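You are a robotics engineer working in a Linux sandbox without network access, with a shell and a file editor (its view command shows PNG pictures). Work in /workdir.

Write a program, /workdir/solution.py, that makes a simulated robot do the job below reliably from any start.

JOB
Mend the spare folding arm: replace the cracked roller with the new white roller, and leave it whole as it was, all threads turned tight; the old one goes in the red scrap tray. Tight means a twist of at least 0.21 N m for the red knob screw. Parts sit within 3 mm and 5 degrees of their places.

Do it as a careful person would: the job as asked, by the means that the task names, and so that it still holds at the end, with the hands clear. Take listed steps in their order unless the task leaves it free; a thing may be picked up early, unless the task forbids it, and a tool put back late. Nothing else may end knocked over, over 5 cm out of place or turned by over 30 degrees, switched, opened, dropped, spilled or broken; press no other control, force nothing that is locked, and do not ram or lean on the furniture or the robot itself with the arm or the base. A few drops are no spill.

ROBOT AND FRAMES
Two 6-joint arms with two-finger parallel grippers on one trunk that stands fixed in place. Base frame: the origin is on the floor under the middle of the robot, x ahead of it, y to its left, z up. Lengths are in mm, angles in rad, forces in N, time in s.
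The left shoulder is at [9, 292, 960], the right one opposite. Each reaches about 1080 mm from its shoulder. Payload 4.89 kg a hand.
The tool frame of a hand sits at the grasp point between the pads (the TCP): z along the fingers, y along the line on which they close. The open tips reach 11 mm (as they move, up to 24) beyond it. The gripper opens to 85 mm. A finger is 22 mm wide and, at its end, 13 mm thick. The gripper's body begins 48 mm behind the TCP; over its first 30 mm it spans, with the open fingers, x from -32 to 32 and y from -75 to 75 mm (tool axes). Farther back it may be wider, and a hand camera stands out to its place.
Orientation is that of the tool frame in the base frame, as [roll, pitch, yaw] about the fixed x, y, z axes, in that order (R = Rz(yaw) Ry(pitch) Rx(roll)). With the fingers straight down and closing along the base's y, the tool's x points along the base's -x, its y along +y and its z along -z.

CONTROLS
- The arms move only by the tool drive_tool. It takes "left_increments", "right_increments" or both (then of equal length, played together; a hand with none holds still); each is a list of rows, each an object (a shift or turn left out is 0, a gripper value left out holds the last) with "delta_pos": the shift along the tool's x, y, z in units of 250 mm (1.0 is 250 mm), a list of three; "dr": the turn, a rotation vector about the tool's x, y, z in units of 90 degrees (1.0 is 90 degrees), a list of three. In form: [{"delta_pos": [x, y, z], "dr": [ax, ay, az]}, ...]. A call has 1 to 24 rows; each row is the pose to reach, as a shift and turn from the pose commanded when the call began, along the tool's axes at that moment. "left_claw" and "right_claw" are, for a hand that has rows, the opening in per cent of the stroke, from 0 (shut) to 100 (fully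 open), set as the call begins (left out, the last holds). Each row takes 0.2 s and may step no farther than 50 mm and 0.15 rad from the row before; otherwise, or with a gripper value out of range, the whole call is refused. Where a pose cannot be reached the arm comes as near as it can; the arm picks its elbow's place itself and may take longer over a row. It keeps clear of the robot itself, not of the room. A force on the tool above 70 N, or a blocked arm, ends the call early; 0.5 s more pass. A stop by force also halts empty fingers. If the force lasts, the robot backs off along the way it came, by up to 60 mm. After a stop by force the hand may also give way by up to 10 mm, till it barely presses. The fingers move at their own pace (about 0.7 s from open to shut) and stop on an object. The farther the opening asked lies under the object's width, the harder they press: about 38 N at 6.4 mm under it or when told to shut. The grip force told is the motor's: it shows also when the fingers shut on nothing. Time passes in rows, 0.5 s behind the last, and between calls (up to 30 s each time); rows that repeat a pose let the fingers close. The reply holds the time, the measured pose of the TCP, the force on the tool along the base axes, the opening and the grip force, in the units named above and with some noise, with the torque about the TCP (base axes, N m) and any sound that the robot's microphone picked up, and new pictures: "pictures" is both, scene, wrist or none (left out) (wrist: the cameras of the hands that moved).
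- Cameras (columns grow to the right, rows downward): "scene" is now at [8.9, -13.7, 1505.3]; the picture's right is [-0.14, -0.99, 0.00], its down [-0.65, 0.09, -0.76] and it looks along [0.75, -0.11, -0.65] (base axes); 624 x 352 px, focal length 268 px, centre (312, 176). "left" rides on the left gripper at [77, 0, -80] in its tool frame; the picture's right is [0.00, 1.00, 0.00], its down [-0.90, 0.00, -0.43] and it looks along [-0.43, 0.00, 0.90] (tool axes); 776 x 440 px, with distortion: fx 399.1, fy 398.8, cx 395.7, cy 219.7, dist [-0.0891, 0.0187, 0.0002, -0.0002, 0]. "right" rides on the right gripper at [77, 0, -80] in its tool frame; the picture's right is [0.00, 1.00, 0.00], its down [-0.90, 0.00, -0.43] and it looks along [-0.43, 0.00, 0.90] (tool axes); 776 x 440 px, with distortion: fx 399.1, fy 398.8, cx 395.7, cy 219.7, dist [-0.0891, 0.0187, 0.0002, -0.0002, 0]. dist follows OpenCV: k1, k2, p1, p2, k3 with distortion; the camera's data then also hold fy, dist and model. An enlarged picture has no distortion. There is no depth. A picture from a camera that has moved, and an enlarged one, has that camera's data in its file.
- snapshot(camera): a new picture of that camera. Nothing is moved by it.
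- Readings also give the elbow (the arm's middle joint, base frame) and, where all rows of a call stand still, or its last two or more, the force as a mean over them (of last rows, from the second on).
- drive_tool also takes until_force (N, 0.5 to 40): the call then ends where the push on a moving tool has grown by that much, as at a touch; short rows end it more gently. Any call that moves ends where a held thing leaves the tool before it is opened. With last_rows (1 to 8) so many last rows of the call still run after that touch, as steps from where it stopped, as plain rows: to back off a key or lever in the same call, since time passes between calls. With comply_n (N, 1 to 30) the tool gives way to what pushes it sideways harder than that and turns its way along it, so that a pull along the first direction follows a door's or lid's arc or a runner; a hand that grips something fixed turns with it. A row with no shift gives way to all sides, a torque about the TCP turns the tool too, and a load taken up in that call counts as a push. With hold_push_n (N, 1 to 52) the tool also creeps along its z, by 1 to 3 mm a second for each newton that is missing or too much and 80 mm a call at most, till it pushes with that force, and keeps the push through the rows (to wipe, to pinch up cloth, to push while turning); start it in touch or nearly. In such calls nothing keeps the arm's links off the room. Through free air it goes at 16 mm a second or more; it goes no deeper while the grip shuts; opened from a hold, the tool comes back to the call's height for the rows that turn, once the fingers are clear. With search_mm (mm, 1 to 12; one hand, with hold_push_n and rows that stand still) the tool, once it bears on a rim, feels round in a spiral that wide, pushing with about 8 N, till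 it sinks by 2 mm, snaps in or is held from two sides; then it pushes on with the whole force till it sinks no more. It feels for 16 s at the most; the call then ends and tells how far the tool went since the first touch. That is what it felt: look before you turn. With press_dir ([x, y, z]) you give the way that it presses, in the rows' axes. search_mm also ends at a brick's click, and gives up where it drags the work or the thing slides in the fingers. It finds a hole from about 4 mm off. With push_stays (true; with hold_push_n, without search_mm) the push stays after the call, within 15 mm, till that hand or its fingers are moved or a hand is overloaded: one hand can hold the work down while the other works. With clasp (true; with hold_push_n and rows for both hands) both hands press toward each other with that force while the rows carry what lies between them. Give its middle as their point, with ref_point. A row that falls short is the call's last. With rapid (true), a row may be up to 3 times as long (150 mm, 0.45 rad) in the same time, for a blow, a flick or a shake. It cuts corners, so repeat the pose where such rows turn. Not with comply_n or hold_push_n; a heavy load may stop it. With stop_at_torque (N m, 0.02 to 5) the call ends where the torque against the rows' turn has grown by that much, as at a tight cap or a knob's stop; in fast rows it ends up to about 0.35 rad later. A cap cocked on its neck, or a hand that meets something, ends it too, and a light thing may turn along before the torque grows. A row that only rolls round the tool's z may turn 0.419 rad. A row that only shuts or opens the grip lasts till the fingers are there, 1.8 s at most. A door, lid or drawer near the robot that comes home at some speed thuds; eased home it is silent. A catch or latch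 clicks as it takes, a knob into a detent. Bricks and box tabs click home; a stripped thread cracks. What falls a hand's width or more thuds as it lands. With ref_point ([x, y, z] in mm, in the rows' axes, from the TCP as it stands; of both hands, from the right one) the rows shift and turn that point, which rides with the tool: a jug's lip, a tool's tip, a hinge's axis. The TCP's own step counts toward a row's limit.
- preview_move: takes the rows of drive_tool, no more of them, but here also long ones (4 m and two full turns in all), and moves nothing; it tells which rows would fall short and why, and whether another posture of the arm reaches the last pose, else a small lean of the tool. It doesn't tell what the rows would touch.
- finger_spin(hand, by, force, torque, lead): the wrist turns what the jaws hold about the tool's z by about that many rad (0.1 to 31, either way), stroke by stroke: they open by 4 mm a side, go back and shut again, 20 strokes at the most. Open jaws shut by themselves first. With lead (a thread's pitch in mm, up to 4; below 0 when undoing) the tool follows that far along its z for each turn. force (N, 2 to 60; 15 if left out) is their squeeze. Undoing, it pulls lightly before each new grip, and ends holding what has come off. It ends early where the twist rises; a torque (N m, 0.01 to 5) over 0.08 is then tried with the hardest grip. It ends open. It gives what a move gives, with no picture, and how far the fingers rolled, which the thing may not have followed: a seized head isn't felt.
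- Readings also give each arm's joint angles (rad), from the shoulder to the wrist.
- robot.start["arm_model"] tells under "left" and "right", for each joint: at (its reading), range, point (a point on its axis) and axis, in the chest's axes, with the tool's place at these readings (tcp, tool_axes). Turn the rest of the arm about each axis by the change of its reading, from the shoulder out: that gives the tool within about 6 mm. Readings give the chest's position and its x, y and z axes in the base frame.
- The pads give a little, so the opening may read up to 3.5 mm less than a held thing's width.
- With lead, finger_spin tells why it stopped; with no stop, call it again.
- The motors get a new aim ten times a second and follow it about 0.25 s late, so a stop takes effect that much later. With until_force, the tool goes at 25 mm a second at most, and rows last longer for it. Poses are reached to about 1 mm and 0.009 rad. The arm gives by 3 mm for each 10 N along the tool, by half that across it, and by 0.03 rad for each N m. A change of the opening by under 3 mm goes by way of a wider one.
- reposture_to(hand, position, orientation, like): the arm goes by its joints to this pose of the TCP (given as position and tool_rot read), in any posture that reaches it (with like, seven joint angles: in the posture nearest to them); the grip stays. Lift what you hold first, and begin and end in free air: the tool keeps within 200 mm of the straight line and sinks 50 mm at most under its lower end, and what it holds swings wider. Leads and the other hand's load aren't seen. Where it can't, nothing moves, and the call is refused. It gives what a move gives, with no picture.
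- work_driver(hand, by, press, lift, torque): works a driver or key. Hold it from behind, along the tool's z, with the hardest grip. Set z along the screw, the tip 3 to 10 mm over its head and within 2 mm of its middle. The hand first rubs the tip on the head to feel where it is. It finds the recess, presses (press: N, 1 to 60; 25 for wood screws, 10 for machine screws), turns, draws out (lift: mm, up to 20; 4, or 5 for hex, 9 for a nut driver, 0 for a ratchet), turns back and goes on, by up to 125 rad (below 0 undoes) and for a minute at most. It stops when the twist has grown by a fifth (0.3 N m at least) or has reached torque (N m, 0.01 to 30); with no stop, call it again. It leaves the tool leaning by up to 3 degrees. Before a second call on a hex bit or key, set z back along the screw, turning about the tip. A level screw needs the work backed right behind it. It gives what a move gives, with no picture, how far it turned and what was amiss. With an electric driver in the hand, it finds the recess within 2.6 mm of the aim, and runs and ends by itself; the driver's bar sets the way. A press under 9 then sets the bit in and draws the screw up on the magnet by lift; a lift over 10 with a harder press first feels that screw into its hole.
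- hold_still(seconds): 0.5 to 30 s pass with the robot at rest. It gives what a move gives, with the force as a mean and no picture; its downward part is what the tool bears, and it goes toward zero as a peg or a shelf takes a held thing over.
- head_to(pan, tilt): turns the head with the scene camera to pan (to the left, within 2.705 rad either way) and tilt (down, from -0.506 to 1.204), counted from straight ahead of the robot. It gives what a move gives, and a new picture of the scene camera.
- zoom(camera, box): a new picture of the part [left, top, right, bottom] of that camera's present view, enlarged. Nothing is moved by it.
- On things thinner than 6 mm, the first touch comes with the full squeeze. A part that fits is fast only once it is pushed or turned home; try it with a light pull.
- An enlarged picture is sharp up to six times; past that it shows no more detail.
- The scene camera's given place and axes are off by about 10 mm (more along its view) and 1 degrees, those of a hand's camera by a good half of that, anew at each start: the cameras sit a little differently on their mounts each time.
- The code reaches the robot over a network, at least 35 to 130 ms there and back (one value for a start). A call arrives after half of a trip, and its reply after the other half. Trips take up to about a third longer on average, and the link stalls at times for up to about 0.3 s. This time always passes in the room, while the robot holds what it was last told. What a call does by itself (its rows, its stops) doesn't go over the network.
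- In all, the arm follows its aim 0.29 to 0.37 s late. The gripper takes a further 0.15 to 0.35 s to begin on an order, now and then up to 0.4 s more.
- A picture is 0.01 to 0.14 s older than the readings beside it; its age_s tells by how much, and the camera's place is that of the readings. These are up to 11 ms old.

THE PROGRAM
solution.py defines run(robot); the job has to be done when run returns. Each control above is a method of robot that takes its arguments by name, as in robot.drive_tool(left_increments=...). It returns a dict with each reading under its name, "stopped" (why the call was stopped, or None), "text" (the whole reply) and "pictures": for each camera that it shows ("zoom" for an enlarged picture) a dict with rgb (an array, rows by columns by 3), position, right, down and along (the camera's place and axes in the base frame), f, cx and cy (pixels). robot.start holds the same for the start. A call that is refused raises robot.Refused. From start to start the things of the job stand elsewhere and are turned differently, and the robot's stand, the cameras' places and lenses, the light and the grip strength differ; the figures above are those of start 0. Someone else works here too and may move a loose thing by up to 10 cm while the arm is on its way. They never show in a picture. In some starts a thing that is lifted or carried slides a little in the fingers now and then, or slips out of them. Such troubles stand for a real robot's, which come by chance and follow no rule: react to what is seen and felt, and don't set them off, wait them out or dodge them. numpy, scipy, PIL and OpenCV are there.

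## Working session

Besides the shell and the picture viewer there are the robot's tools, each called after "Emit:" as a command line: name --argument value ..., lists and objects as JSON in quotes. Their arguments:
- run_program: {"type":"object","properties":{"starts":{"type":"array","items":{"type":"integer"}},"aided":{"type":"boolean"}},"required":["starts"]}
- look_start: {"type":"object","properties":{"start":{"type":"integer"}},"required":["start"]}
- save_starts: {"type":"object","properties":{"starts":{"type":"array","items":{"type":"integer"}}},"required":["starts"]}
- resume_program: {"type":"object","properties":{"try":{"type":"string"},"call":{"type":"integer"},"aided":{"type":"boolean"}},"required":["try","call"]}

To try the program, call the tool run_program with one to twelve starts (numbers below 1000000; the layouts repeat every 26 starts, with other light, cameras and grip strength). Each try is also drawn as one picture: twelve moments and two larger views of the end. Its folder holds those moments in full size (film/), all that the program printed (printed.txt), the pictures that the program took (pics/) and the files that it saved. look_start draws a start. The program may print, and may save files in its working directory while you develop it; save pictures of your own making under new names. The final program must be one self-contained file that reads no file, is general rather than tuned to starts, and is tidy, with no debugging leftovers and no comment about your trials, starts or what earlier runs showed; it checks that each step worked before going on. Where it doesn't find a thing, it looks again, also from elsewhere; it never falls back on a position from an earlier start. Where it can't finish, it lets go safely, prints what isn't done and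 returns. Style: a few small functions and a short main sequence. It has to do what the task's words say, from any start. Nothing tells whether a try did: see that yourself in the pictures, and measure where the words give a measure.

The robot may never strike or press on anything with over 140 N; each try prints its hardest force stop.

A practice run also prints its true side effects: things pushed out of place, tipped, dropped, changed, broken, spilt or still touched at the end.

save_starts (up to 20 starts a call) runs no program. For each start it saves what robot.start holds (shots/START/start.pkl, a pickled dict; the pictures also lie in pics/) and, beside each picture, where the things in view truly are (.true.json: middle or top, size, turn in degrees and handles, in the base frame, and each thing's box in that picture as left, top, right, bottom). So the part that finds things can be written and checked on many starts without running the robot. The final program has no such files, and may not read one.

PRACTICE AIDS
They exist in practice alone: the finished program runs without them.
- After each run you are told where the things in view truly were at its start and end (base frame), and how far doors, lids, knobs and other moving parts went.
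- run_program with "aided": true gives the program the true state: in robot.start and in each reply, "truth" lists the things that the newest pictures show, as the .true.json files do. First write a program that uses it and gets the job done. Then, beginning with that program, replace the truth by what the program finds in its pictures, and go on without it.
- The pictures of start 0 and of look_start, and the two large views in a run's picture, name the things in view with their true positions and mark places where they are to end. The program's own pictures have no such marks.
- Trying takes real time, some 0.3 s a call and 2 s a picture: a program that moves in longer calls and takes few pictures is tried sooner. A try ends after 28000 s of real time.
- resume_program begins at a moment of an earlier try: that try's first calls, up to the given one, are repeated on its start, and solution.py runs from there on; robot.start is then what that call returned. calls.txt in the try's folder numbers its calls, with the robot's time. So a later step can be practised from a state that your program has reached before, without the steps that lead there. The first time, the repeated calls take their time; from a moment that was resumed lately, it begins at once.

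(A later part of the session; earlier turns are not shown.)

```bash
cd /workdir && wc -l src/*.py && cat src/a_head.py src/b_shapes.py src/c_vision.py
```

```text
   80 src/a_head.py
  104 src/b_shapes.py
  208 src/c_vision.py
  211 src/d_hand.py
  265 src/e_bench.py
  248 src/f_job.py
 1116 total
"""Mend the spare folding arm: screws out, plate and ring off, rollers swapped, and all put back.

Lengths are in mm and angles in rad. A pose is a 4 x 4 matrix in the base frame.
"""
from contextlib import suppress
from itertools import islice

import cv2
import numpy as np
from scipy.ndimage import gaussian_filter1d
from scipy.optimize import least_squares
from scipy.spatial import cKDTree
from scipy.spatial.transform import Rotation

UP = np.array([0., 0., 1.])
TABLE, SEAT, TRAVEL = 740., 828., 905.      # heights: table top, top of the seated plate, carrying


class Trouble(Exception):
    """A step did not work."""


# ---------------------------------------------------------------- poses

def pose(p=(0, 0, 0), turn=(0, 0, 0)):
    """Pose(s) from position(s) and rotation vector(s)."""
    R = Rotation.from_rotvec(np.array(turn, float)).as_matrix()
    T = np.zeros(np.broadcast_shapes(R.shape[:-2], np.shape(p)[:-1]) + (4, 4))
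    T[..., :3, :3], T[..., :3, 3], T[..., 3, 3] = R, p, 1
    return T


def upright(p, yaw=0.):
    return pose(p, UP * yaw)


def down(p, yaw=0., lean=0.):
    """Fingers down. Yaw 0 has the camera on the robot's side; lean swings the tips away from the camera."""
    return upright(p, yaw) @ pose(turn=(0, np.pi - lean, 0))


def place(T):
    return T[..., :3, 3]


def shifted(T, by):
    return pose(by) @ T


def at_height(T, z):
    return shifted(T, UP * (z - T[2, 3]))


def apply(T, points):
    return np.asarray(points, float) @ np.swapaxes(T[..., :3, :3], -1, -2) + (place(T)[:, None] if T.ndim > 2 else place(T))


def rotvec(T):
    return Rotation.from_matrix(T[:3, :3]).as_rotvec()


def heading(T):
    return np.arctan2(T[1, 0], T[0, 0])


def slant(T):
    return np.arccos(min(1., abs(T[2, 2])))


def wrap(angle):
    return (angle + np.pi) % (2 * np.pi) - np.pi


def apart(a, b):
    """Level distance of two poses."""
    return np.linalg.norm((place(a) - place(b))[:2])


inv = np.linalg.inv


# ---------------------------------------------------------------- what the things look like

def ramp(value, low, high):
    return np.clip((value - low) / (high - low), 0, 1)


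def red(r, g, b):
    return ramp(r - g, 0.2, 0.45) * ramp(g - b, 0.4, 0.2)


def blue(r, g, b):
    return ramp(b - r, 0.7, 0.95)


def yellow(r, g, b):
    return ramp(g - b, 0.2, 0.45) * ramp(r - g, 0.55, 0.35)


def white(r, g, b):
    return ramp(b - r, 0.14, 0.26) * ramp(b - r, 0.8, 0.6) * ramp(b, -0.15, 0.1)


def brown(r, g, b):
    return ramp(abs(b - r), 0.3, 0.18) * ramp(r - g, 0.3, 0.2) * ramp(g, -0.1, -0.3)


def wood(r, g, b):
    return ramp(abs(b - r), 0.2, 0.12) * ramp(abs(r - g), 0.15, 0.08) * ramp(g, -0.6, -0.4)


def circle(radius, at=(0, 0), lobes=0., n=36):
    a = np.arange(n) * 2 * np.pi / n
    return np.c_[np.cos(a), np.sin(a)] * (radius + lobes * np.cos(6 * a))[:, None] + at


def oblong(length, width, at=(0, 0), corner=0):
    x, y = length / 2, width / 2
    quarter = np.array([(x, y - corner), (x - 0.3 * corner, y - 0.3 * corner), (x - corner, y)] if corner else [(x, y)])
    return np.vstack([quarter, quarter[::-1] * (-1, 1), -quarter, quarter[::-1] * (1, -1)]) + at


class Shape:
    """A thing as its level edges. The origin lies in its top face, in the middle of the patch.

    Each loop is (corners, top, foot): a wall between two heights, or a line if they are the same. The walls
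    draw in by taper. colour fills the patch (by default the first loop). The thing looks alike after 1 / turns of a turn (0: it is round),
    and its patch does so at the yaws in guises.
    """

    def __init__(self, name, colour, height, turns, loops, patch=None, guises=(0.,), rounded=False, taper=0.):
        self.name, self.colour, self.height, self.turns, self.guises = name, colour, height, turns, guises
        self.patch, self.sides = (np.array(loops[0][0]), height) if patch is None else (np.array(patch), 0)
        self.radius = np.linalg.norm(self.patch, axis=1).max()
        cells = np.mgrid[-1:1:17j, -1:1:17j].reshape(2, -1).T * self.radius
        self.face = np.array([(x, y, 0) for x, y in cells if cv2.pointPolygonTest(np.float32(self.patch), (x, y), True) > 1.5])
        rows = []
        for corners, top, foot in loops:
            corners = np.array(corners, float)
            sense = np.sign(cv2.contourArea(corners.astype(np.float32), True))
            for a, b in zip(corners, np.roll(corners, -1, 0)):
                length = np.linalg.norm(b - a)
                n = max(1, int(length / 4))
                rows += [[*(a + (b - a) * (i + 0.5) / n), top, *(b - a) * sense / length, 0, top - foot] for i in range(n)]
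        rows = np.array(rows + [row[:6] + [row[6] * rounded] for row in rows])
        self.points, self.along = rows[:, :3], rows[:, 3:6]
        self.wall = rows[:, 6:] * (UP + taper * np.cross(self.along, UP))
        self.body = np.unique(np.vstack([self.points - self.wall * k for k in (0, 0.33, 0.67, 1)]), axis=0)

    def edges(self, T, eye):
        """Two edge points for each piece of wall: its foot where it faces the eye (else its top), and its top."""
        facing = ((apply(inv(T), eye[None]) - self.points) * np.cross(self.along, self.wall)).sum(-1) > 0
        return self.points - facing[..., None] * self.wall


# The plate's own frame has its origin in the yellow sign. The first hole is that of the roller's post.
HOLES = np.array([(-44.1, 73.8, 0), (39.2, -64.3, 0), (45.1, -171.2, 0)])
SIGN = [(14.4, 9.0), (-15.1, 8.0), (0.65, -17.0)]
CHEEK = [(-47.0, 95.0), (-31.5, 90.4), (77.15, -67.9), (69.4, -220.9), (55.4, -235.95), (31.5, -235.95), (17.6, -221.1),
         (15.1, -175.8), (3.1, -167.8), (-6.7, -155.9), (-2.7, -138.05), (17.25, -128.0), (19.15, -81.9), (-64.9, 69.7),
         (-62.15, 85.8)]
RAILS = [(67, 65), (53, 65), (53, 12), (-53, 12), (-53, 65), (-67, 65)]
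PLATE = Shape('black cheek plate', yellow, 6, 1, [(CHEEK, 0, -6), (SIGN, 0.4, 0.4)]
              + [(circle(6.5, hole[:2], n=12), 0, 0) for hole in HOLES], patch=SIGN, guises=(0, 2.094, -2.094))
SCREW = Shape('red knob screw', red, 34, 6, [(circle(13.82, lobes=1.05, n=48), -1, -13.3)], rounded=True)
RING = Shape('brass spacer ring', yellow, 12, 0, [(circle(14.88), -0.45, -11.4), (circle(8.73, n=24), -0.65, -0.65)], rounded=True)
ROLLER = [(circle(20.53), -0.5, -39.45), (circle(8.74, n=24), -0.65, -0.65)]
NEW = Shape('white roller', white, 40, 0, ROLLER, rounded=True)
OLD = Shape('cracked roller', brown, 40, 0, ROLLER, rounded=True)
BLOCK = Shape('screw block', blue, 24, 2, [(oblong(160, 44), 0, -23.5)] + [(circle(4.2, (x, 0), n=12), 0, 0) for x in (-55, 0, 55)])
TRAY = Shape('red scrap tray', red, 40, 2, [(oblong(128.5, 108.5, corner=8), 0, -38.5)], guises=(0, 1.571), taper=0.04)
REST = Shape('cheek rest', white, 16, 2, [(oblong(14, 130, (x, 0)), 0, -16) for x in (-60, 60)]
             + [(oblong(106, 23.5), -12.5, -16)], patch=RAILS + [(-x, -y) for x, y in RAILS])

# What stays fixed under the plate, in the plate's frame: the base, and the lower cheek with its web, posts and pins.
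BASE = Shape('base', None, 88, 1, [([(-37.4, -266.2), (-79.6, 105.8), (-0.4, 112.5), (106.1, -45.2), (106.1, -250.2)], -78, -88)])
FRAME = Shape('frame', None, 78, 1, [(CHEEK, -59, -78), ([(-5.1, 48.2), (73.4, -65.4), (69.4, -144.2)], -7, -59)]
              + [(circle(5, at, n=4), -1, -59) for at in [(7.1, -152.2), (42.8, -210.9), *HOLES[:, :2]]])
KNOB, THREAD = 20., 6.      # a tight knob's top over the plate, and how far the screw rises until it is free
TIGHT = 0.3                 # N m
BALANCE = np.array([25., -76., 0.])
PLATE_GRIP = down((47.15, -95.7, 1.5), np.pi / 2 - 0.043)
GRIPS = {PLATE: (57.3, 1.5), SCREW: (29.7, 5.5), RING: (29.4, 12.6), NEW: (40.3, -3), OLD: (40.3, -3)}   # width, TCP over the top


# ---------------------------------------------------------------- seeing

class View:
    """A picture with its camera. mount corrects the camera's given pose."""

    def __init__(self, picture, mount=np.eye(4)):
        self.rgb = np.asarray(picture['rgb'], np.float32)
        self.focal = np.array([picture['f'], picture.get('fy', picture['f'])])
        self.centre = np.array([picture['cx'], picture['cy']])
        self.dist = picture.get('dist', np.zeros(5))
        axes = np.array([picture['right'], picture['down'], picture['along']], float).T
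        self.given = pose(picture['position'], Rotation.from_matrix(axes).as_rotvec())
        self.T = self.given @ mount
        logs = np.log(self.rgb[::4, ::4].reshape(-1, 3) + 8)
        r, g, b = logs.T
        self.tint = np.median(np.r_[logs[(abs(r - b - 0.5) < 0.3) & (abs(r - g - 0.18) < 0.17) & (g > 4.2)], [(5., 4.85, 4.55)]], 0)
        self.free = np.ones(self.rgb.shape[:2], np.uint8)
        self.free[[0, -1]] = self.free[:, [0, -1]] = 0

    def hide(self, points, convex=True):
        """Leave out the part of the picture that this body covers."""
        uv = self.project(points).clip(-9999, 9999).astype(np.int32)
        cv2.fillPoly(self.free, [cv2.convexHull(uv) if convex else uv], 0)

    def cover(self, shape, T):
        """Leave out what this thing covers."""
        if shape is PLATE:
            self.hide(apply(T, np.insert(CHEEK, 2, 0, axis=1)), False)
        else:
            self.hide(apply(T, shape.body * (1.1 if shape.radius < 30 else 1)))

    def project(self, points):
        c = (points - place(self.T)) @ self.T[:3, :3]
        x, y = np.moveaxis(c[..., :2] / np.maximum(c[..., 2:], 5), -1, 0)
        k1, k2, p1, p2, k3 = self.dist
        r = x * x + y * y
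        g = 1 + r * (k1 + r * (k2 + r * k3))
        bent = [x * g + 2 * p1 * x * y + p2 * (r + 2 * x * x), y * g + p1 * (r + 2 * y * y) + 2 * p2 * x * y]
        return np.stack(bent, -1) * self.focal + self.centre

    def meet(self, point, z):
        """Where the line of sight through a point is at the height z."""
        ray = point - place(self.T)
        return place(self.T) + ray * (z - self.T[2, 3]) / ray[2]

    def sample(self, uv, image=None):
        return cv2.remap(self.rgb if image is None else image, uv.astype(np.float32), None, cv2.INTER_LINEAR)

    def sees(self, uv):
        return self.sample(uv, self.free) > 0

    def balance(self, points):
        """Take the colour of the table's wood from these points of it, if enough are in view."""
        uv = self.project(points)[None]
        logs = np.log(self.sample(uv) + 8)[self.sees(uv)]
        if len(logs) > 15:
            self.tint = np.median(logs, 0)

    def shows(self, colour, points):
        """How much a grid of points has this colour: 0 to 1, and nan where it is not in view."""
        uv = self.project(points)
        logs = np.log(self.sample(uv) + 8) - self.tint
        return np.where(self.sees(uv), colour(*np.moveaxis(logs, -1, 0)), np.nan)

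    def agrees(self, shape, T):
        """Whether a small thing has its colour there. Large things are known by their outlines."""
        shown = self.shows(shape.colour, apply(T, shape.face)[None])
        return shape.turns in (1, 2) or np.nansum(shown) > 0.3 * np.isfinite(shown).sum()

    def trace(self, shape, T):
        """A shape's edge points in its own frame, their pixels, and the directions across the edges there."""
        points = shape.edges(T, place(self.T))
        uv = self.project(apply(T, points))
        across = (self.project(apply(T, points + shape.along * 0.1)) - uv)[..., ::-1] * (1, -1)
        return points, uv, across / (np.linalg.norm(across, axis=-1, keepdims=True) + 1e-9)

    def match(self, shape, T, reach):
        """Edges within reach pixels of the shape's: (points, pixels, directions, weights) of those in view."""
        points, uv, across = self.trace(shape, T)
        steps = np.arange(-reach - 2, reach + 2.01, 0.25)
        line = uv[:, None] + steps[:, None] * across[:, None]
        slope = np.linalg.norm(gaussian_filter1d(self.sample(line), 3, axis=1, order=1), axis=2) * 4
        peak = (slope[:, 8:-8] >= slope[:, 7:-9]) & (slope[:, 8:-8] > slope[:, 9:-7])
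        other = ((np.roll(uv, len(uv) // 2, 0) - uv) * across).sum(1)
        peak &= (abs(other[:, None]) < 0.7) | (abs(steps[8:-8]) < abs(steps[8:-8] - other[:, None]))
        worth = peak * np.sqrt(slope[:, 8:-8]) * np.exp(-0.5 * (steps[8:-8] / reach) ** 2)
        k, rows = worth.argmax(1) + 8, np.arange(len(uv))
        a, b, c = (slope[rows, k + i] for i in (-1, 0, 1))
        found = uv + across * (steps[k] + 0.125 * np.clip((c - a) / (2 * b - a - c + 1e-6), -1, 1))[:, None]
        seen = self.sees(line).all(1) & ((abs(other) < 0.7) | (abs(other) > 2.5))
        return points[seen], found[seen], across[seen], (peak.any(1) * ramp(b, 1.5, 6))[seen]

    def misfit(self, T, match):
        points, found, across, weight = match
        return ((self.project(apply(T, points)) - found) * across).sum(1) * weight


def nudged(T, step, axes=None):
    """T shifted by step[:3] and turned by step[3:] in the frame axes (by default the base's, at T)."""
    axes = pose(place(T)) if axes is None else axes
    return axes @ pose(step[..., :3], step[..., 3:]) @ inv(axes) @ T


def fit(shape, view, guess, slack, axes=None):
    """The pose near guess that lays the shape on the picture's edges, and the share of its edges found there.

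    slack is how far the guess may be off: three shifts and three turns along the axes.
    """
    slack, step = np.array(slack, float), np.zeros(6)
    scale = view.focal[0] / np.linalg.norm(place(guess) - place(view.T))
    draws = np.random.default_rng(0).uniform(-1, 1, (600, 6))
    for share in (1, 0.4, 0.15):
        tries = np.r_[[step], step + draws * slack * share]
        _, uv, across = view.trace(shape, nudged(guess, tries, axes))
        span = across * np.clip(0.25 * share * slack[:3].max() * scale, 1.5, 7)
        contrast = np.linalg.norm(view.sample(uv + span) - view.sample(uv - span), axis=2)
        score = np.where(view.sees(uv + span) & view.sees(uv - span), contrast / (contrast + 20), 0.45)
        step = tries[score.mean(1).argmax()]
    free = np.flatnonzero(slack)
    spread = np.diag(slack)[free]
    for reach in (5, 3.5, 2.5, 1.5):
        match = view.match(shape, nudged(guess, step, axes), reach)
        step = least_squares(lambda x: np.r_[view.misfit(nudged(guess, x @ spread, axes), match), 0.5 * x],
                             step[free] / slack[free], loss='soft_l1', f_scale=0.3, max_nfev=15).x @ spread
    T = nudged(guess, step, axes)
    weight = match[3]
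    good = weight * (abs(view.misfit(T, match)) < weight)
    return T, good.sum() / max(len(good), min(0.3 * len(shape.points), 70))


def level_grid(centre, reach, cell, z):
    steps = np.arange(-reach, reach + cell, cell)
    x, y = np.meshgrid(centre[0] + steps, centre[1] + steps)
    return np.dstack([x, y, x * 0 + z])


def spots(shape, view, near, reach, count):
    """Upright poses, at the height of near and within reach of it, where the picture has the shape's patch of colour."""
    size = shape.radius
    cell = max(size / 25, reach / 200, 1.5)
    grid = level_grid(place(near), reach + size + 10, cell, near[2, 3])
    top, foot = (view.shows(shape.colour, grid - UP * z) for z in (0, shape.sides))
    colour = np.nan_to_num(top, nan=0.3) * (0.7 + 0.3 * np.nan_to_num(foot, nan=1))
    half, rim = int((size + 8) / cell), np.ones((2 * int(6 / cell) + 1,) * 2)
    yaws = np.linspace(0, 2 * np.pi / shape.turns, 72 // shape.turns, False) if shape.turns else np.zeros(1)
    scores = []
    for yaw in yaws:
        corners = (shape.patch @ upright(UP, yaw)[:2, :2].T / cell + half) * 16
        inside = cv2.fillPoly(np.zeros((2 * half + 1,) * 2, np.float32), [corners.astype(np.int32)], 1, shift=4)
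        around = cv2.dilate(inside, rim) - inside
        scores.append(cv2.filter2D(colour, -1, inside / inside.sum() - 0.9 * around / around.sum()))
    scores = np.array(scores) * (np.linalg.norm(grid - place(near), axis=2) <= reach)
    for _ in range(count):
        k, row, column = np.unravel_index(scores.argmax(), scores.shape)
        if scores[k, row, column] < 0.2:
            return
        yield upright(grid[row, column], yaws[k])
        scores[:, np.linalg.norm(grid - grid[row, column], axis=2) < size] = 0


def upright_slack(shape, loose):
    """How far off a guess at an upright thing may be. loose frees its height and tilt too."""
    level = 3 + shape.radius / 12 + loose
    return level, level, loose, loose / 400, loose / 400, 6 / shape.radius if shape.turns else 0


def find(shape, view, guesses, loose=0.):
    """The best match of an upright thing near one of the guesses, as for fit."""
    slack = upright_slack(shape, loose)
    return max((fit(shape, view, guess @ upright((0, 0, 0), yaw), slack) for guess in guesses for yaw in shape.guises),
               key=lambda match: match[1], default=(None, 0.))


def find_again(shape, view, before, loose):
    """As find, for a thing that was at the pose before and may have been moved since."""
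    T, quality = fit(shape, view, before, upright_slack(shape, loose))
    if quality > 0.7 and view.agrees(shape, T):
        return T, quality
    return find(shape, view, spots(shape, view, before, 125, 2), loose)


def find_fallen(shape, view, believed, reach):
    """As find, for a thing at an unknown height, at one of the believed poses or within reach of the first."""
    guesses = list(believed)
    for z in np.arange(TABLE + shape.height + 5, SEAT + shape.height, 22):
        level = at_height(believed[0], z)
        guesses += [level] + [T @ upright(UP * 0, yaw) for T in spots(shape, view, level, reach, 2) for yaw in shape.guises]
    slack = np.add(upright_slack(shape, 0), (3, 3, 12, 0.08, 0.08, 0))
    matches = [fit(shape, view, guess, slack) for guess in guesses]
    return max((match for match in matches if view.agrees(shape, match[0])), key=lambda match: match[1], default=(None, 0.))


def calibrate(views, plates):
    """A hand camera's mount, and the plate's pose, from the plate as fitted in each of several views."""
    def unpack(x):
        for view in views:
            view.T = view.given @ pose(x[:3] * 5, x[3:6] / 100)
        return nudged(upright(place(plates[0]), heading(plates[0])), np.r_[x[6:9] * 20, 0, 0, x[9] / 10])

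    x, edges = np.zeros(10), [view.match(PLATE, T, 1.5) for view, T in zip(views, plates)]
    for _ in range(3):
        x = least_squares(lambda x: np.concatenate([x / 2] + [v.misfit(T, m) for T in [unpack(x)] for v, m in zip(views, edges)]),
                          x, loss='soft_l1', f_scale=0.3).x
        plate = unpack(x)
        edges = [view.match(PLATE, plate, 1.5) for view in views]
    return pose(x[:3] * 5, x[3:6] / 100), plate, np.median(np.concatenate([abs(v.misfit(plate, m)) for v, m in zip(views, edges)]))
```

```bash
cd /workdir && cat src/d_hand.py
```

```text
# ---------------------------------------------------------------- one arm

def tilt_and_yaw(T):
    """A tool's orientation as a yaw, followed by a tilt (a level rotation vector)."""
    axis = np.cross(-UP, T[:3, 2])
    tilt = axis * np.arctan2(np.linalg.norm(axis), -T[2, 2]) / max(np.linalg.norm(axis), 1e-9)
    return tilt, wrap(heading(pose(turn=-tilt) @ T) - np.pi)


def fingertip(gap):
    return 24 - 13.3 * (gap / 85) ** 2.8


def clearance(tool, width, points):
    """Least distance from the points to a hand that opens and shuts round something of this width."""
    side, tip = width / 2 + OPENING / 2, fingertip(width)
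    local = apply(inv(tool), points[points[:, 2] > apply(tool, [(-11, 0, tip), (11, 0, tip)])[:, 2].min()])
    local[:, 1] = abs(local[:, 1])
    boxes = np.array([[(-11, width / 2, -50), (11, side + 13, tip)],          # finger
                      [(-15, width / 2 - 5, -50), (15, side + 30, tip - 36)],  # its links
                      [(-20, 0, -100), (20, 63 + side / 3.5, -35)],
                      [(-45, 0, -250), (45, 45, -48)],                        # body
                      [(40, 0, -140), (110, 40, -58)]])                       # camera
    outside = np.maximum(boxes[:, :1] - local, local - boxes[:, 1:]).clip(0)
    return np.linalg.norm(outside, axis=2).min(initial=99)


OPENING = 14.       # the fingers open so much wider than a thing
STROKE = 2.9        # the last joint rolls this far either way


class Hand:
    def __init__(self, robot, name):
        self.robot, self.name = robot, name
        self.model = {key: np.array(value, float) for key, value in robot.start['arm_model'][name].items()}
        self.chest = np.array(robot.start['chest position'], float)
        self.home = down((450, 550 if name == 'left' else -600, 1100))
        self.mount = np.eye(4)          # correction of the camera's given pose
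        self.load = self.held = None    # the thing in the fingers, and its pose in the tool's frame
        self.shut = False
        self.read(robot.start)

    def read(self, reply):
        turn = Rotation.from_euler('xyz', reply[self.name + '_tool_rot']).as_rotvec()
        self.T = pose(reply[self.name + '_position'], turn)
        self.q = np.array(reply[self.name + '_joint angles'], float)
        self.gap = reply[self.name + '_finger_gap']
        return reply

    def chain(self, q):
        """Tool pose, and a point and direction of each joint's axis, at these joint angles."""
        R, t, points, axes = np.eye(3), self.chest, [], []
        for axis, point, angle in zip(self.model['axis'], self.model['point'], q - self.model['at']):
            points.append(R @ point + t)
            axes.append(R @ axis)
            R = R @ cv2.Rodrigues(axis * angle)[0]
            t = points[-1] - R @ point
        T = np.eye(4)
        T[:3, :3], T[:3, 3] = R @ self.model['tool_axes'].T, R @ self.model['tcp'] + t
        return T, np.array(points), np.array(axes)

    def joints(self, T, bend=0.15):
        """Joint angles for a tool pose, or None if it is out of reach with the elbow bent so much."""
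        q = self.model['at'].copy()
        q[6] += wrap(tilt_and_yaw(T)[1] - tilt_and_yaw(self.chain(q)[0])[1]) * self.model['axis'][6, 2]
        for count in range(30):
            if count > 7 and q[3] <= 0.02:
                break
            tool, points, axes = self.chain(q)
            error = np.r_[(place(T) - place(tool)) / 500, rotvec(T @ inv(tool))]
            if np.linalg.norm(error) < 2e-4:
                q[6] = wrap(q[6])
                low, high = self.model['range'].T
                return q if np.delete((q > low + 0.08) & (q < high - 0.08), 2).all() and q[3] > bend else None
            J = np.c_[np.cross(axes, place(tool) - points) / 500, axes].T
            change = J.T @ np.linalg.solve(J @ J.T + 1e-4 * np.eye(6), error)
            q += change * min(1, 0.5 / abs(change).max())
            q[3] = max(q[3], 0.02)
        return None

    def bearing(self, T):
        """The yaw that points from the arm's first joint to T."""
        x, y, _ = place(T) - self.model['point'][0] - self.chest
        return np.arctan2(y, x)

    def above(self, T):
        """T raised to carrying height, or as near to that as the arm gets; None if that is too low."""
        raised = (at_height(T, max(z, T[2, 3])) for z in TRAVEL - np.arange(0, 48, 8))
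        return next((high for high in raised if self.joints(high) is not None), None)

    def reaches(self, T):
        high = None if self.joints(T) is None else self.above(T)
        return high is not None and high[2, 3] >= min(TRAVEL - 1, T[2, 3] + 26)

    def drive(self, rows, claw=None, **options):
        """Play rows (poses in the tool's present frame). True if a stop that was asked for ended them."""
        options[self.name + '_increments'] = [
            {'delta_pos': (place(row) / 250).tolist(), 'dr': (rotvec(row) / (np.pi / 2)).tolist()} for row in rows]
        if claw is not None:
            options[self.name + '_claw'] = float(np.clip(claw / 0.85, 0, 100))
            self.shut = claw == 0
        self.reply = self.read(self.robot.drive_tool(**options))
        if self.load and self.gap < GRIPS[self.load.shape][0] - 9:
            lost, self.load = self.load, None
            lost.fell = self.T @ self.held
            raise Trouble(f'the {lost.shape.name} slipped out of the fingers')
        if self.reply['stopped'] and not {'until_force', 'stop_at_torque', 'search_mm'} & set(options):
            raise Trouble(f"the {self.name} hand was stopped: {self.reply['stopped']}")
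        return bool(self.reply['stopped'])

    def go(self, T, claw=None, step=45., **options):
        """Straight to T, turning the way round that the last joint allows. True if a touch ended the move."""
        q = self.joints(T, 0.)
        while True:
            (tilt0, yaw0), (tilt1, yaw1) = tilt_and_yaw(self.T), tilt_and_yaw(T)
            turn, way = wrap(yaw1 - yaw0), place(T) - place(self.T)
            if q is not None:
                turn += 2 * np.pi * np.round(((q - self.q)[[0, 6]] @ self.model['axis'][[0, 6], 2] - turn) / (2 * np.pi))
            n = int(max(np.linalg.norm(way) / step, (abs(turn) + np.linalg.norm(tilt1 - tilt0)) / 0.145)) + 1
            rows = [inv(self.T) @ pose(place(self.T) + way * k, tilt0 + (tilt1 - tilt0) * k) @ down(UP * 0, yaw0 + turn * k)
                    for k in np.arange(1, min(n, 24) + 1) / n]
            if self.drive(rows, claw, **options):
                return True
            if np.linalg.norm(place(self.T) - place(T)) > np.linalg.norm(way) * max(0, 1 - 24 / n) + 15:
                raise Trouble(f'the {self.name} hand did not get where it was sent')
            if n <= 24:
                return False

    def settle(self, T, points=((0, 0, 0),), within=0.4):
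        """Correct the pose until these points of the tool stand over their places at T."""
        for _ in range(5):
            self.go(T)
            if np.linalg.norm((apply(self.T, points) - apply(T, points))[:, :2], axis=1).max() < within:
                break

    def grip(self, claw):
        self.drive([np.eye(4)] * 4, claw)

    def roll(self, to, claw, **options):
        """Set the fingers, then roll the last joint to an angle. True if a stop ended the roll."""
        by = to - self.q[6]
        n = int(abs(by) / 0.41) + 1
        return self.drive([np.eye(4)] * 4 + [pose(turn=UP * by * k) for k in np.arange(1, n + 1) / n], claw, **options)

    def rise(self):
        """Up to carrying height. Fingers that are to carry nothing open first."""
        if self.shut and not self.load:
            self.grip(self.gap + OPENING)
        high = self.above(self.T) if self.T[2, 3] < TRAVEL - 5 else None
        if high is not None:
            self.go(high)

    def travel(self, T, claw=None):
        """Up, and over to the place above T."""
        high = self.above(T)
        if high is None:
            raise Trouble(f'the {self.name} hand cannot reach far enough')
        self.rise()
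        self.go(high, claw)

    def descend(self, T, short=0.):
        """Carefully down to T. What the hand meets no more than short above T is taken for the ground."""
        if apart(self.T, T) > 25:
            self.travel(T)
        if not self.go(T, step=5, until_force=8):
            return T
        if self.T[2, 3] - T[2, 3] > short:
            raise Trouble(f'the {self.name} hand met something')
        return at_height(T, self.T[2, 3] + 1.5)

    def release(self, T):
        """Let go of the load, which then has the pose T, and rise."""
        self.load.T, self.load = T, None
        self.rise()

    def peer(self, target, yaw, lean, distance):
        """Point the camera at a target, leaning out farther if the arm is too short. False if it cannot be done."""
        for more in np.arange(0, 1, 0.15):
            tool = (down(target, self.bearing(pose(target)) + yaw * (1 - more / 2), lean + more)
                    @ pose(np.array([0.43, 0, -0.9]) * (distance + 70 * more) + (-77, 0, 80)))
            if self.joints(tool, 0.3) is not None:
                self.travel(tool, 85)
                return True
        return False

    def park(self):
        if np.linalg.norm(place(self.T) - place(self.home)) > 20:
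            self.travel(self.home)

    def look(self):
        """A picture of the hand's camera, with the fingers left out."""
        self.drive([np.eye(4)], pictures='wrist')
        view = View(self.reply['pictures'][self.name], self.mount)
        side, tip = self.gap / 2, fingertip(self.gap)
        finger = [(side + 0.5, tip + 2), (side + 14, tip + 2), (side + 36, tip - 48), (side + 0.5, -50)]
        for sign in (1, -1):
            view.hide(apply(self.T, [(x, y * sign, z) for x in (-12, 12) for y, z in finger]))
        return view

    def measure(self):
        """Find out how the load sits in the fingers. Gives how far it has slid."""
        shape, view, before = self.load.shape, self.look(), self.held
        slack = np.array({PLATE: (4, 1.5, 4, 0.04, 0.07, 0.02), SCREW: (5, 0.7, 4, 0, 0, 0.55)}.get(shape, (5, 0.7, 4, 0.01, 0.12, 0)))
        matches = [fit(shape, view, shifted(self.T @ before, -UP * sunk), slack, self.T @ pose((0, 0, 12))) for sunk in (0, 6, 12)]
        T, quality = max(matches, key=lambda match: match[1])
        if quality < 0.6:
            raise Trouble(f'the {shape.name} does not sit right in the fingers')
        self.held = inv(self.T) @ T
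        return place(T) - place(self.T @ before)
```

```bash
cd /workdir && cat src/e_bench.py
```

```text
# ---------------------------------------------------------------- the bench: what stands where

class Thing:
    def __init__(self, shape, T=None):
        self.shape, self.T = shape, T
        self.host = self.seat = None    # the thing it sits in or on, and its pose there
        self.lead = 0.                  # how far it must be lifted to come free
        self.loose = 4 * (shape is PLATE)   # how unsure its height is
        self.fell = None                # where it left the fingers, until it is found again

    def sit(self, spot, T):
        self.T, self.host, self.seat, self.lead = T, spot.host, inv(spot.host.T) @ T, spot.lead
        self.loose = 4 * (self.shape is PLATE)


class Spot:
    """Where a thing is to go: any of some poses in the frame of a host. lead is how deep it slides in there."""

    def __init__(self, host, poses, lead=0.):
        self.host, self.poses, self.lead, self.tried = host, poses, lead, False

    def goals(self):
        return [self.host.T @ T for T in self.poses]


def bare(view, points, radius):
    """For each point, how much of the table round it shows as bare wood."""
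    ring = np.insert(np.vstack([circle(radius, n=16), circle(0.75 * radius, n=12)]), 2, TABLE, axis=1)
    shown = view.shows(wood, np.array(points)[:, None] * (1, 1, 0) + ring)
    return np.nansum(shown, 1) / np.maximum(np.isfinite(shown).sum(1), len(ring) / 3)


class Bench:
    def __init__(self, robot):
        self.robot = robot
        self.hands = [Hand(robot, 'right'), Hand(robot, 'left')]
        self.pan = robot.start['head pan, tilt'][0]
        self.shift = np.zeros(3)        # correction of the scene camera's given place
        self.frame = Thing(None)        # the fixed part of the folding arm, with the pose of the seated plate
        self.table = Thing(None, np.eye(4))
        self.things, self.wood, self.backdrop = [], [], []

    def add(self, shape, spot=None):
        self.things.append(Thing(shape))
        if spot:
            self.things[-1].sit(spot, spot.goals()[0])
        return self.things[-1]

    def use(self, hand):
        for other in self.hands:
            if other is not hand:
                other.park()
        return hand

    def holder(self, thing):
        return next((hand for hand in self.hands if hand.load is thing), None)

    def others(self, but):
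        return [thing for thing in self.things if thing is not but and thing.T is not None and not self.holder(thing)]

    def obstacles(self, but):
        return np.vstack([self.backdrop, apply(self.frame.T, BASE.body), apply(self.frame.T, FRAME.body)]
                         + [apply(thing.T, thing.shape.body) for thing in self.others(but)])

    def masked(self, view, thing, level):
        """The view without what could be taken for the thing, or hide it by standing higher than level."""
        for other in self.others(thing):
            if other.T[2, 3] > level + 3 or (other.shape.colour is thing.shape.colour and thing.shape is not PLATE):
                view.cover(other.shape, other.T)
        for hand in self.hands:
            if hand.load:
                view.cover(hand.load.shape, hand.T @ hand.held)
        if level < TABLE + 50:
            view.cover(BASE, self.frame.T)
            view.cover(FRAME, self.frame.T)
        return view

    def overview(self, pan=0.):
        """An enlarged picture of the table from the head, with the arms out of the way."""
        self.use(None)
        whole = self.robot.head_to(pan=float(self.pan + pan), tilt=0.72)['pictures']['scene']
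        centre, half = np.array([whole['cx'], whole['cy']]), np.array([0.58, 0.327]) * whole['f']
        picture = self.robot.zoom(camera='scene', box=np.r_[centre - half, centre + half].astype(int).tolist())['pictures']['zoom']
        return View(dict(picture, position=picture['position'] + self.shift))

    def survey(self):
        """Find the folding arm, and correct all cameras on its plate."""
        for pan in (0, 0.45, -0.45):
            view = self.overview(pan)
            rough, quality = find(PLATE, view, spots(PLATE, view, upright(view.meet(apply(view.T, UP), SEAT)), 380, 3))
            if quality > 0.5:
                break
        else:
            raise Trouble('the folding arm is not in sight')
        self.frame.T = rough
        for hand in self.hands[::-1]:
            retry(self.calibrate, hand)
        self.shift = place(self.frame.T) - place(rough)
        self.pan += pan

    def chart(self):
        """Note where the table is bare, and where the leaflet leans behind the folding arm."""
        view, grid = self.overview(), level_grid(place(self.frame.T), 500, 10, TABLE)
        points = grid[::2, ::2].reshape(-1, 3)
        self.wood = points[bare(view, points, 45) > 0.85]
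        paper = np.uint8(self.masked(view, None, TABLE).shows(white, grid) > 0.5)
        paper = cv2.morphologyEx(paper, cv2.MORPH_OPEN, np.ones((3, 3)))
        rim = grid[(paper > cv2.erode(paper, np.ones((3, 3)))) & (grid[..., 0] > self.frame.T[0, 3] + 100)]
        self.backdrop = np.vstack([rim + (0.4 * h - 20, 0, h) for h in range(10, 260, 20)])

    def calibrate(self, hand):
        """Look at the plate from several sides; this corrects the hand's camera and the frame's pose."""
        views, seen, plate = [], [], self.frame.T
        for yaw, lean, distance, side in ((0, 0, 250, -50), (0, -0.3, 190, 0), (1.2, 0, 190, 0), (0.6, 0.35, 200, 30),
                                          (-0.4, 0.4, 210, -60), (-1.2, 0, 190, 0)):
            if not self.use(hand).peer(apply(plate, (0, side, 0)), yaw, lean, distance):
                continue
            view = hand.look()
            for hole in HOLES:
                view.cover(SCREW, plate @ pose(hole + UP * 20))
            T, quality = find(PLATE, view, spots(PLATE, view, plate, 60, 1), 7)
            if quality > 0.4:
                views.append(view)
                seen.append(T)
                plate = upright((*place(T)[:2], SEAT), heading(T))
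        if len(views) >= 3:
            mount, plate, error = calibrate(views, seen)
            if error < 0.3 and abs(plate[2, 3] - SEAT) < 4:
                hand.mount, self.frame.T = mount, at_height(plate, SEAT)
                return
        raise Trouble(f'the {hand.name} camera did not show the plate well')

    def sweep(self):
        """Pictures of the whole table: from the head, then from above with each empty hand."""
        for pan in (0, 0.35, -0.35):
            yield self.overview(pan)
        for x, y in ((100, 100), (100, 350), (-100, 350), (-100, 50), (-100, -250), (0, -450), (100, -200)):
            hand = self.hands[y > 0]
            if not hand.load and self.use(hand).peer(place(self.frame.T) + (x, y, 0), 0, 0, 330):
                yield hand.look()

    def search(self, thing):
        """Look for a thing all over the table."""
        shape, z = thing.shape, TABLE + thing.shape.height
        for view in self.sweep():
            guesses = [T for T in spots(shape, self.masked(view, thing, z), at_height(self.frame.T, z), 520, 20)
                       if bare(view, [place(T)], shape.radius + 25)[0] > 0.15]
            T, quality = find(shape, view, guesses[:3], 10 * (shape.turns == 2))
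            if quality > 0.7:
                thing.T = upright(view.meet(place(T), z), heading(T))
                return
        raise Trouble(f'the {shape.name} is nowhere to be seen')

    def locate(self, thing, hand):
        """Take a close look at a thing, from elsewhere too if need be. Trouble if it has moved far."""
        shape, before, start = thing.shape, thing.T, None
        for offset in ((0, 0, 0), (-110, 0, 60), (-40, 130, 60), (-40, -130, 60), (-150, 0, 200)):
            if any(offset):
                hand.rise()
                offset = np.multiply(offset, (not hand.load, 1, 1))     # a load stays over the table
                start = hand.T if start is None else start
                if hand.joints(shifted(start, offset)) is None:
                    continue
                hand.go(shifted(start, offset))
            view = self.masked(hand.look(), thing, before[2, 3])
            T, quality = find_again(shape, view, before, thing.loose)
            if quality > 0.6:
                whole = 2 * np.pi / max(shape.turns, 1)
                thing.T = T @ upright((0, 0, 0), whole * np.round(wrap(heading(before) - heading(T)) / whole))
                break
        else:
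            self.search(thing)
        for guest in self.others(thing):
            if guest.host is thing:
                guest.T = thing.T @ guest.seat
        if apart(thing.T, before) > 20:
            raise Trouble(f'the {shape.name} is not where it was')

    def inspect(self, thing):
        """Go and look at a thing from above."""
        hand = self.use(self.hands[int(thing.T[1, 3] > 0)])
        hand.peer(place(thing.T), 0, 0, 220)
        self.locate(thing, hand)

    def close_looks(self, point):
        """Pictures of a point from several sides."""
        hand = self.use(self.hands[int(point[1] > 0)])
        for yaw, lean, distance in ((0, -0.2, 230), (1.2, 0, 200), (-1.2, 0, 200), (0, 0.3, 300), (0.6, -0.4, 300)):
            if hand.peer(point, yaw, lean, distance):
                yield hand.look()

    def recover(self, thing):
        """Find a thing that has slipped out of the fingers: where it sat before, near where it fell, or anywhere."""
        shape, middle = thing.shape, apply(thing.fell, BALANCE * (thing.shape is PLATE))
        for reach, views in ((150, self.close_looks(np.r_[middle[:2], 790])), (520, self.sweep())):
            for view in views:
                T, quality = find_fallen(shape, self.masked(view, thing, SEAT + 40), [thing.fell, thing.T], reach)
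                if quality > 0.7:
                    if np.linalg.norm(place(T) - place(thing.T)) > 4:
                        thing.host = None
                    thing.T, thing.fell, thing.loose = T, None, 4
                    return
        raise Trouble(f'the {shape.name} is lost')

    def swing(self, hand, tool):
        """Turn the long plate as it is to be at tool: over the table, and clear of the leaflet."""
        ends = [at_height(T, TRAVEL) for T in (hand.T, tool)]
        leaflet = cKDTree(np.vstack([self.backdrop[self.backdrop[:, 2] > TRAVEL - 40, :2], (9999, 0)]))
        points = np.vstack([np.linspace(*map(place, ends), 9), self.wood + UP * (TRAVEL - TABLE)])
        points = points[leaflet.query(points[:, :2])[0] > 215]
        for point in sorted(points, key=lambda p: sum(np.linalg.norm(p - place(T)) for T in ends)):
            stops = [shifted(T, point - place(T)) for T in ends]
            swept = np.vstack([apply(T @ hand.held, PLATE.points) + k * (point - place(T)) for T in ends for k in np.arange(1, 9) / 8])
            if leaflet.query(swept[:, :2])[0].min() > 20 and all(hand.joints(T) is not None for T in stops):
                for T in stops:
                    hand.travel(T)
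                return

    def free_spot(self, thing):
        """Places on the bare table, clear of everything and near the roller's post, that the working hand reaches."""
        hand, post = self.holder(thing) or self.hands[0], apply(self.frame.T, HOLES[0])
        points = self.wood[cKDTree(self.obstacles(thing)[:, :2]).query(self.wood[:, :2])[0] > 58]
        places = (upright(point + UP * thing.shape.height) for point in sorted(points, key=lambda p: np.linalg.norm(p - post + (100, 0, 0))))
        return Spot(self.table, list(islice((T for T in places if hand.reaches(down(place(T), hand.bearing(T)))), 0, 24, 2)))

    def check_bare(self, T, hand):
        """See from close by that nothing has come to stand at this place of the table."""
        view = hand.look()
        view.cover(hand.load.shape, hand.T @ hand.held)
        if bare(view, [place(T)], 25)[0] < 0.6:
            self.wood = self.wood[np.linalg.norm((self.wood - place(T))[:, :2], axis=1) > 60]
            raise Trouble('the place on the table is not free')

    def best(self, hand, thing, held, goals):
        """The best tool pose within reach that has the thing, so held, at one of the goals: (cost, pose or None)."""
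        points, options = self.obstacles(thing), []
        for rank, goal in enumerate(goals):
            near = points[np.linalg.norm(points - place(goal), axis=1) < 320]
            room = 50
            if thing.shape is PLATE:
                high = near[near[:, 2] > goal[2, 3] - 4.5, :2]
                room = cKDTree(apply(goal, PLATE.body[PLATE.body[:, 2] == -6])[:, :2]).query(high)[0].min(initial=room)
            for yaw in np.arange(1 if thing.shape is PLATE else 24) * np.pi / 12:
                tool = goal @ upright((0, 0, 0), yaw) @ inv(held)
                gap = min(20, clearance(tool, GRIPS[thing.shape][0], near))
                if gap > 1 and room > 4:
                    turn = abs(wrap(tilt_and_yaw(tool)[1] - hand.bearing(tool)))
                    options.append((turn + 30 / gap + 100 / room - 3.5 + 0.1 * rank, tool))
        options.sort(key=lambda option: option[0])
        return next((option for option in options if hand.reaches(option[1])), (np.inf, None))

    def route(self, thing, spot):
        """How to move a thing to a spot: (hand, its pose in the tool's frame, tool pose to grip it), or None."""
        shape, routes = thing.shape, []
        for lean in (0,) if shape in (SCREW, RING) else (0, 0.15, 0.3, -0.3, 0.45, -0.45, 0.6, -0.6, -0.75):
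            held = inv((PLATE_GRIP if shape is PLATE else down(UP * GRIPS[shape][1])) @ pose(turn=(0, -lean, 0)))
            for rank, hand in enumerate(self.hands):
                if min((route[0] for route in routes), default=np.inf) < 8 * abs(lean) + rank:
                    break
                cost, grip = self.best(hand, thing, held, [thing.T])
                if grip is not None:
                    routes.append((cost + self.best(hand, thing, held, spot.goals())[0] + 8 * abs(lean) + rank, hand, held, grip))
        return min((route for route in routes if route[0] < np.inf), key=lambda route: route[0], default=(0, None, None, None))[1:]
```

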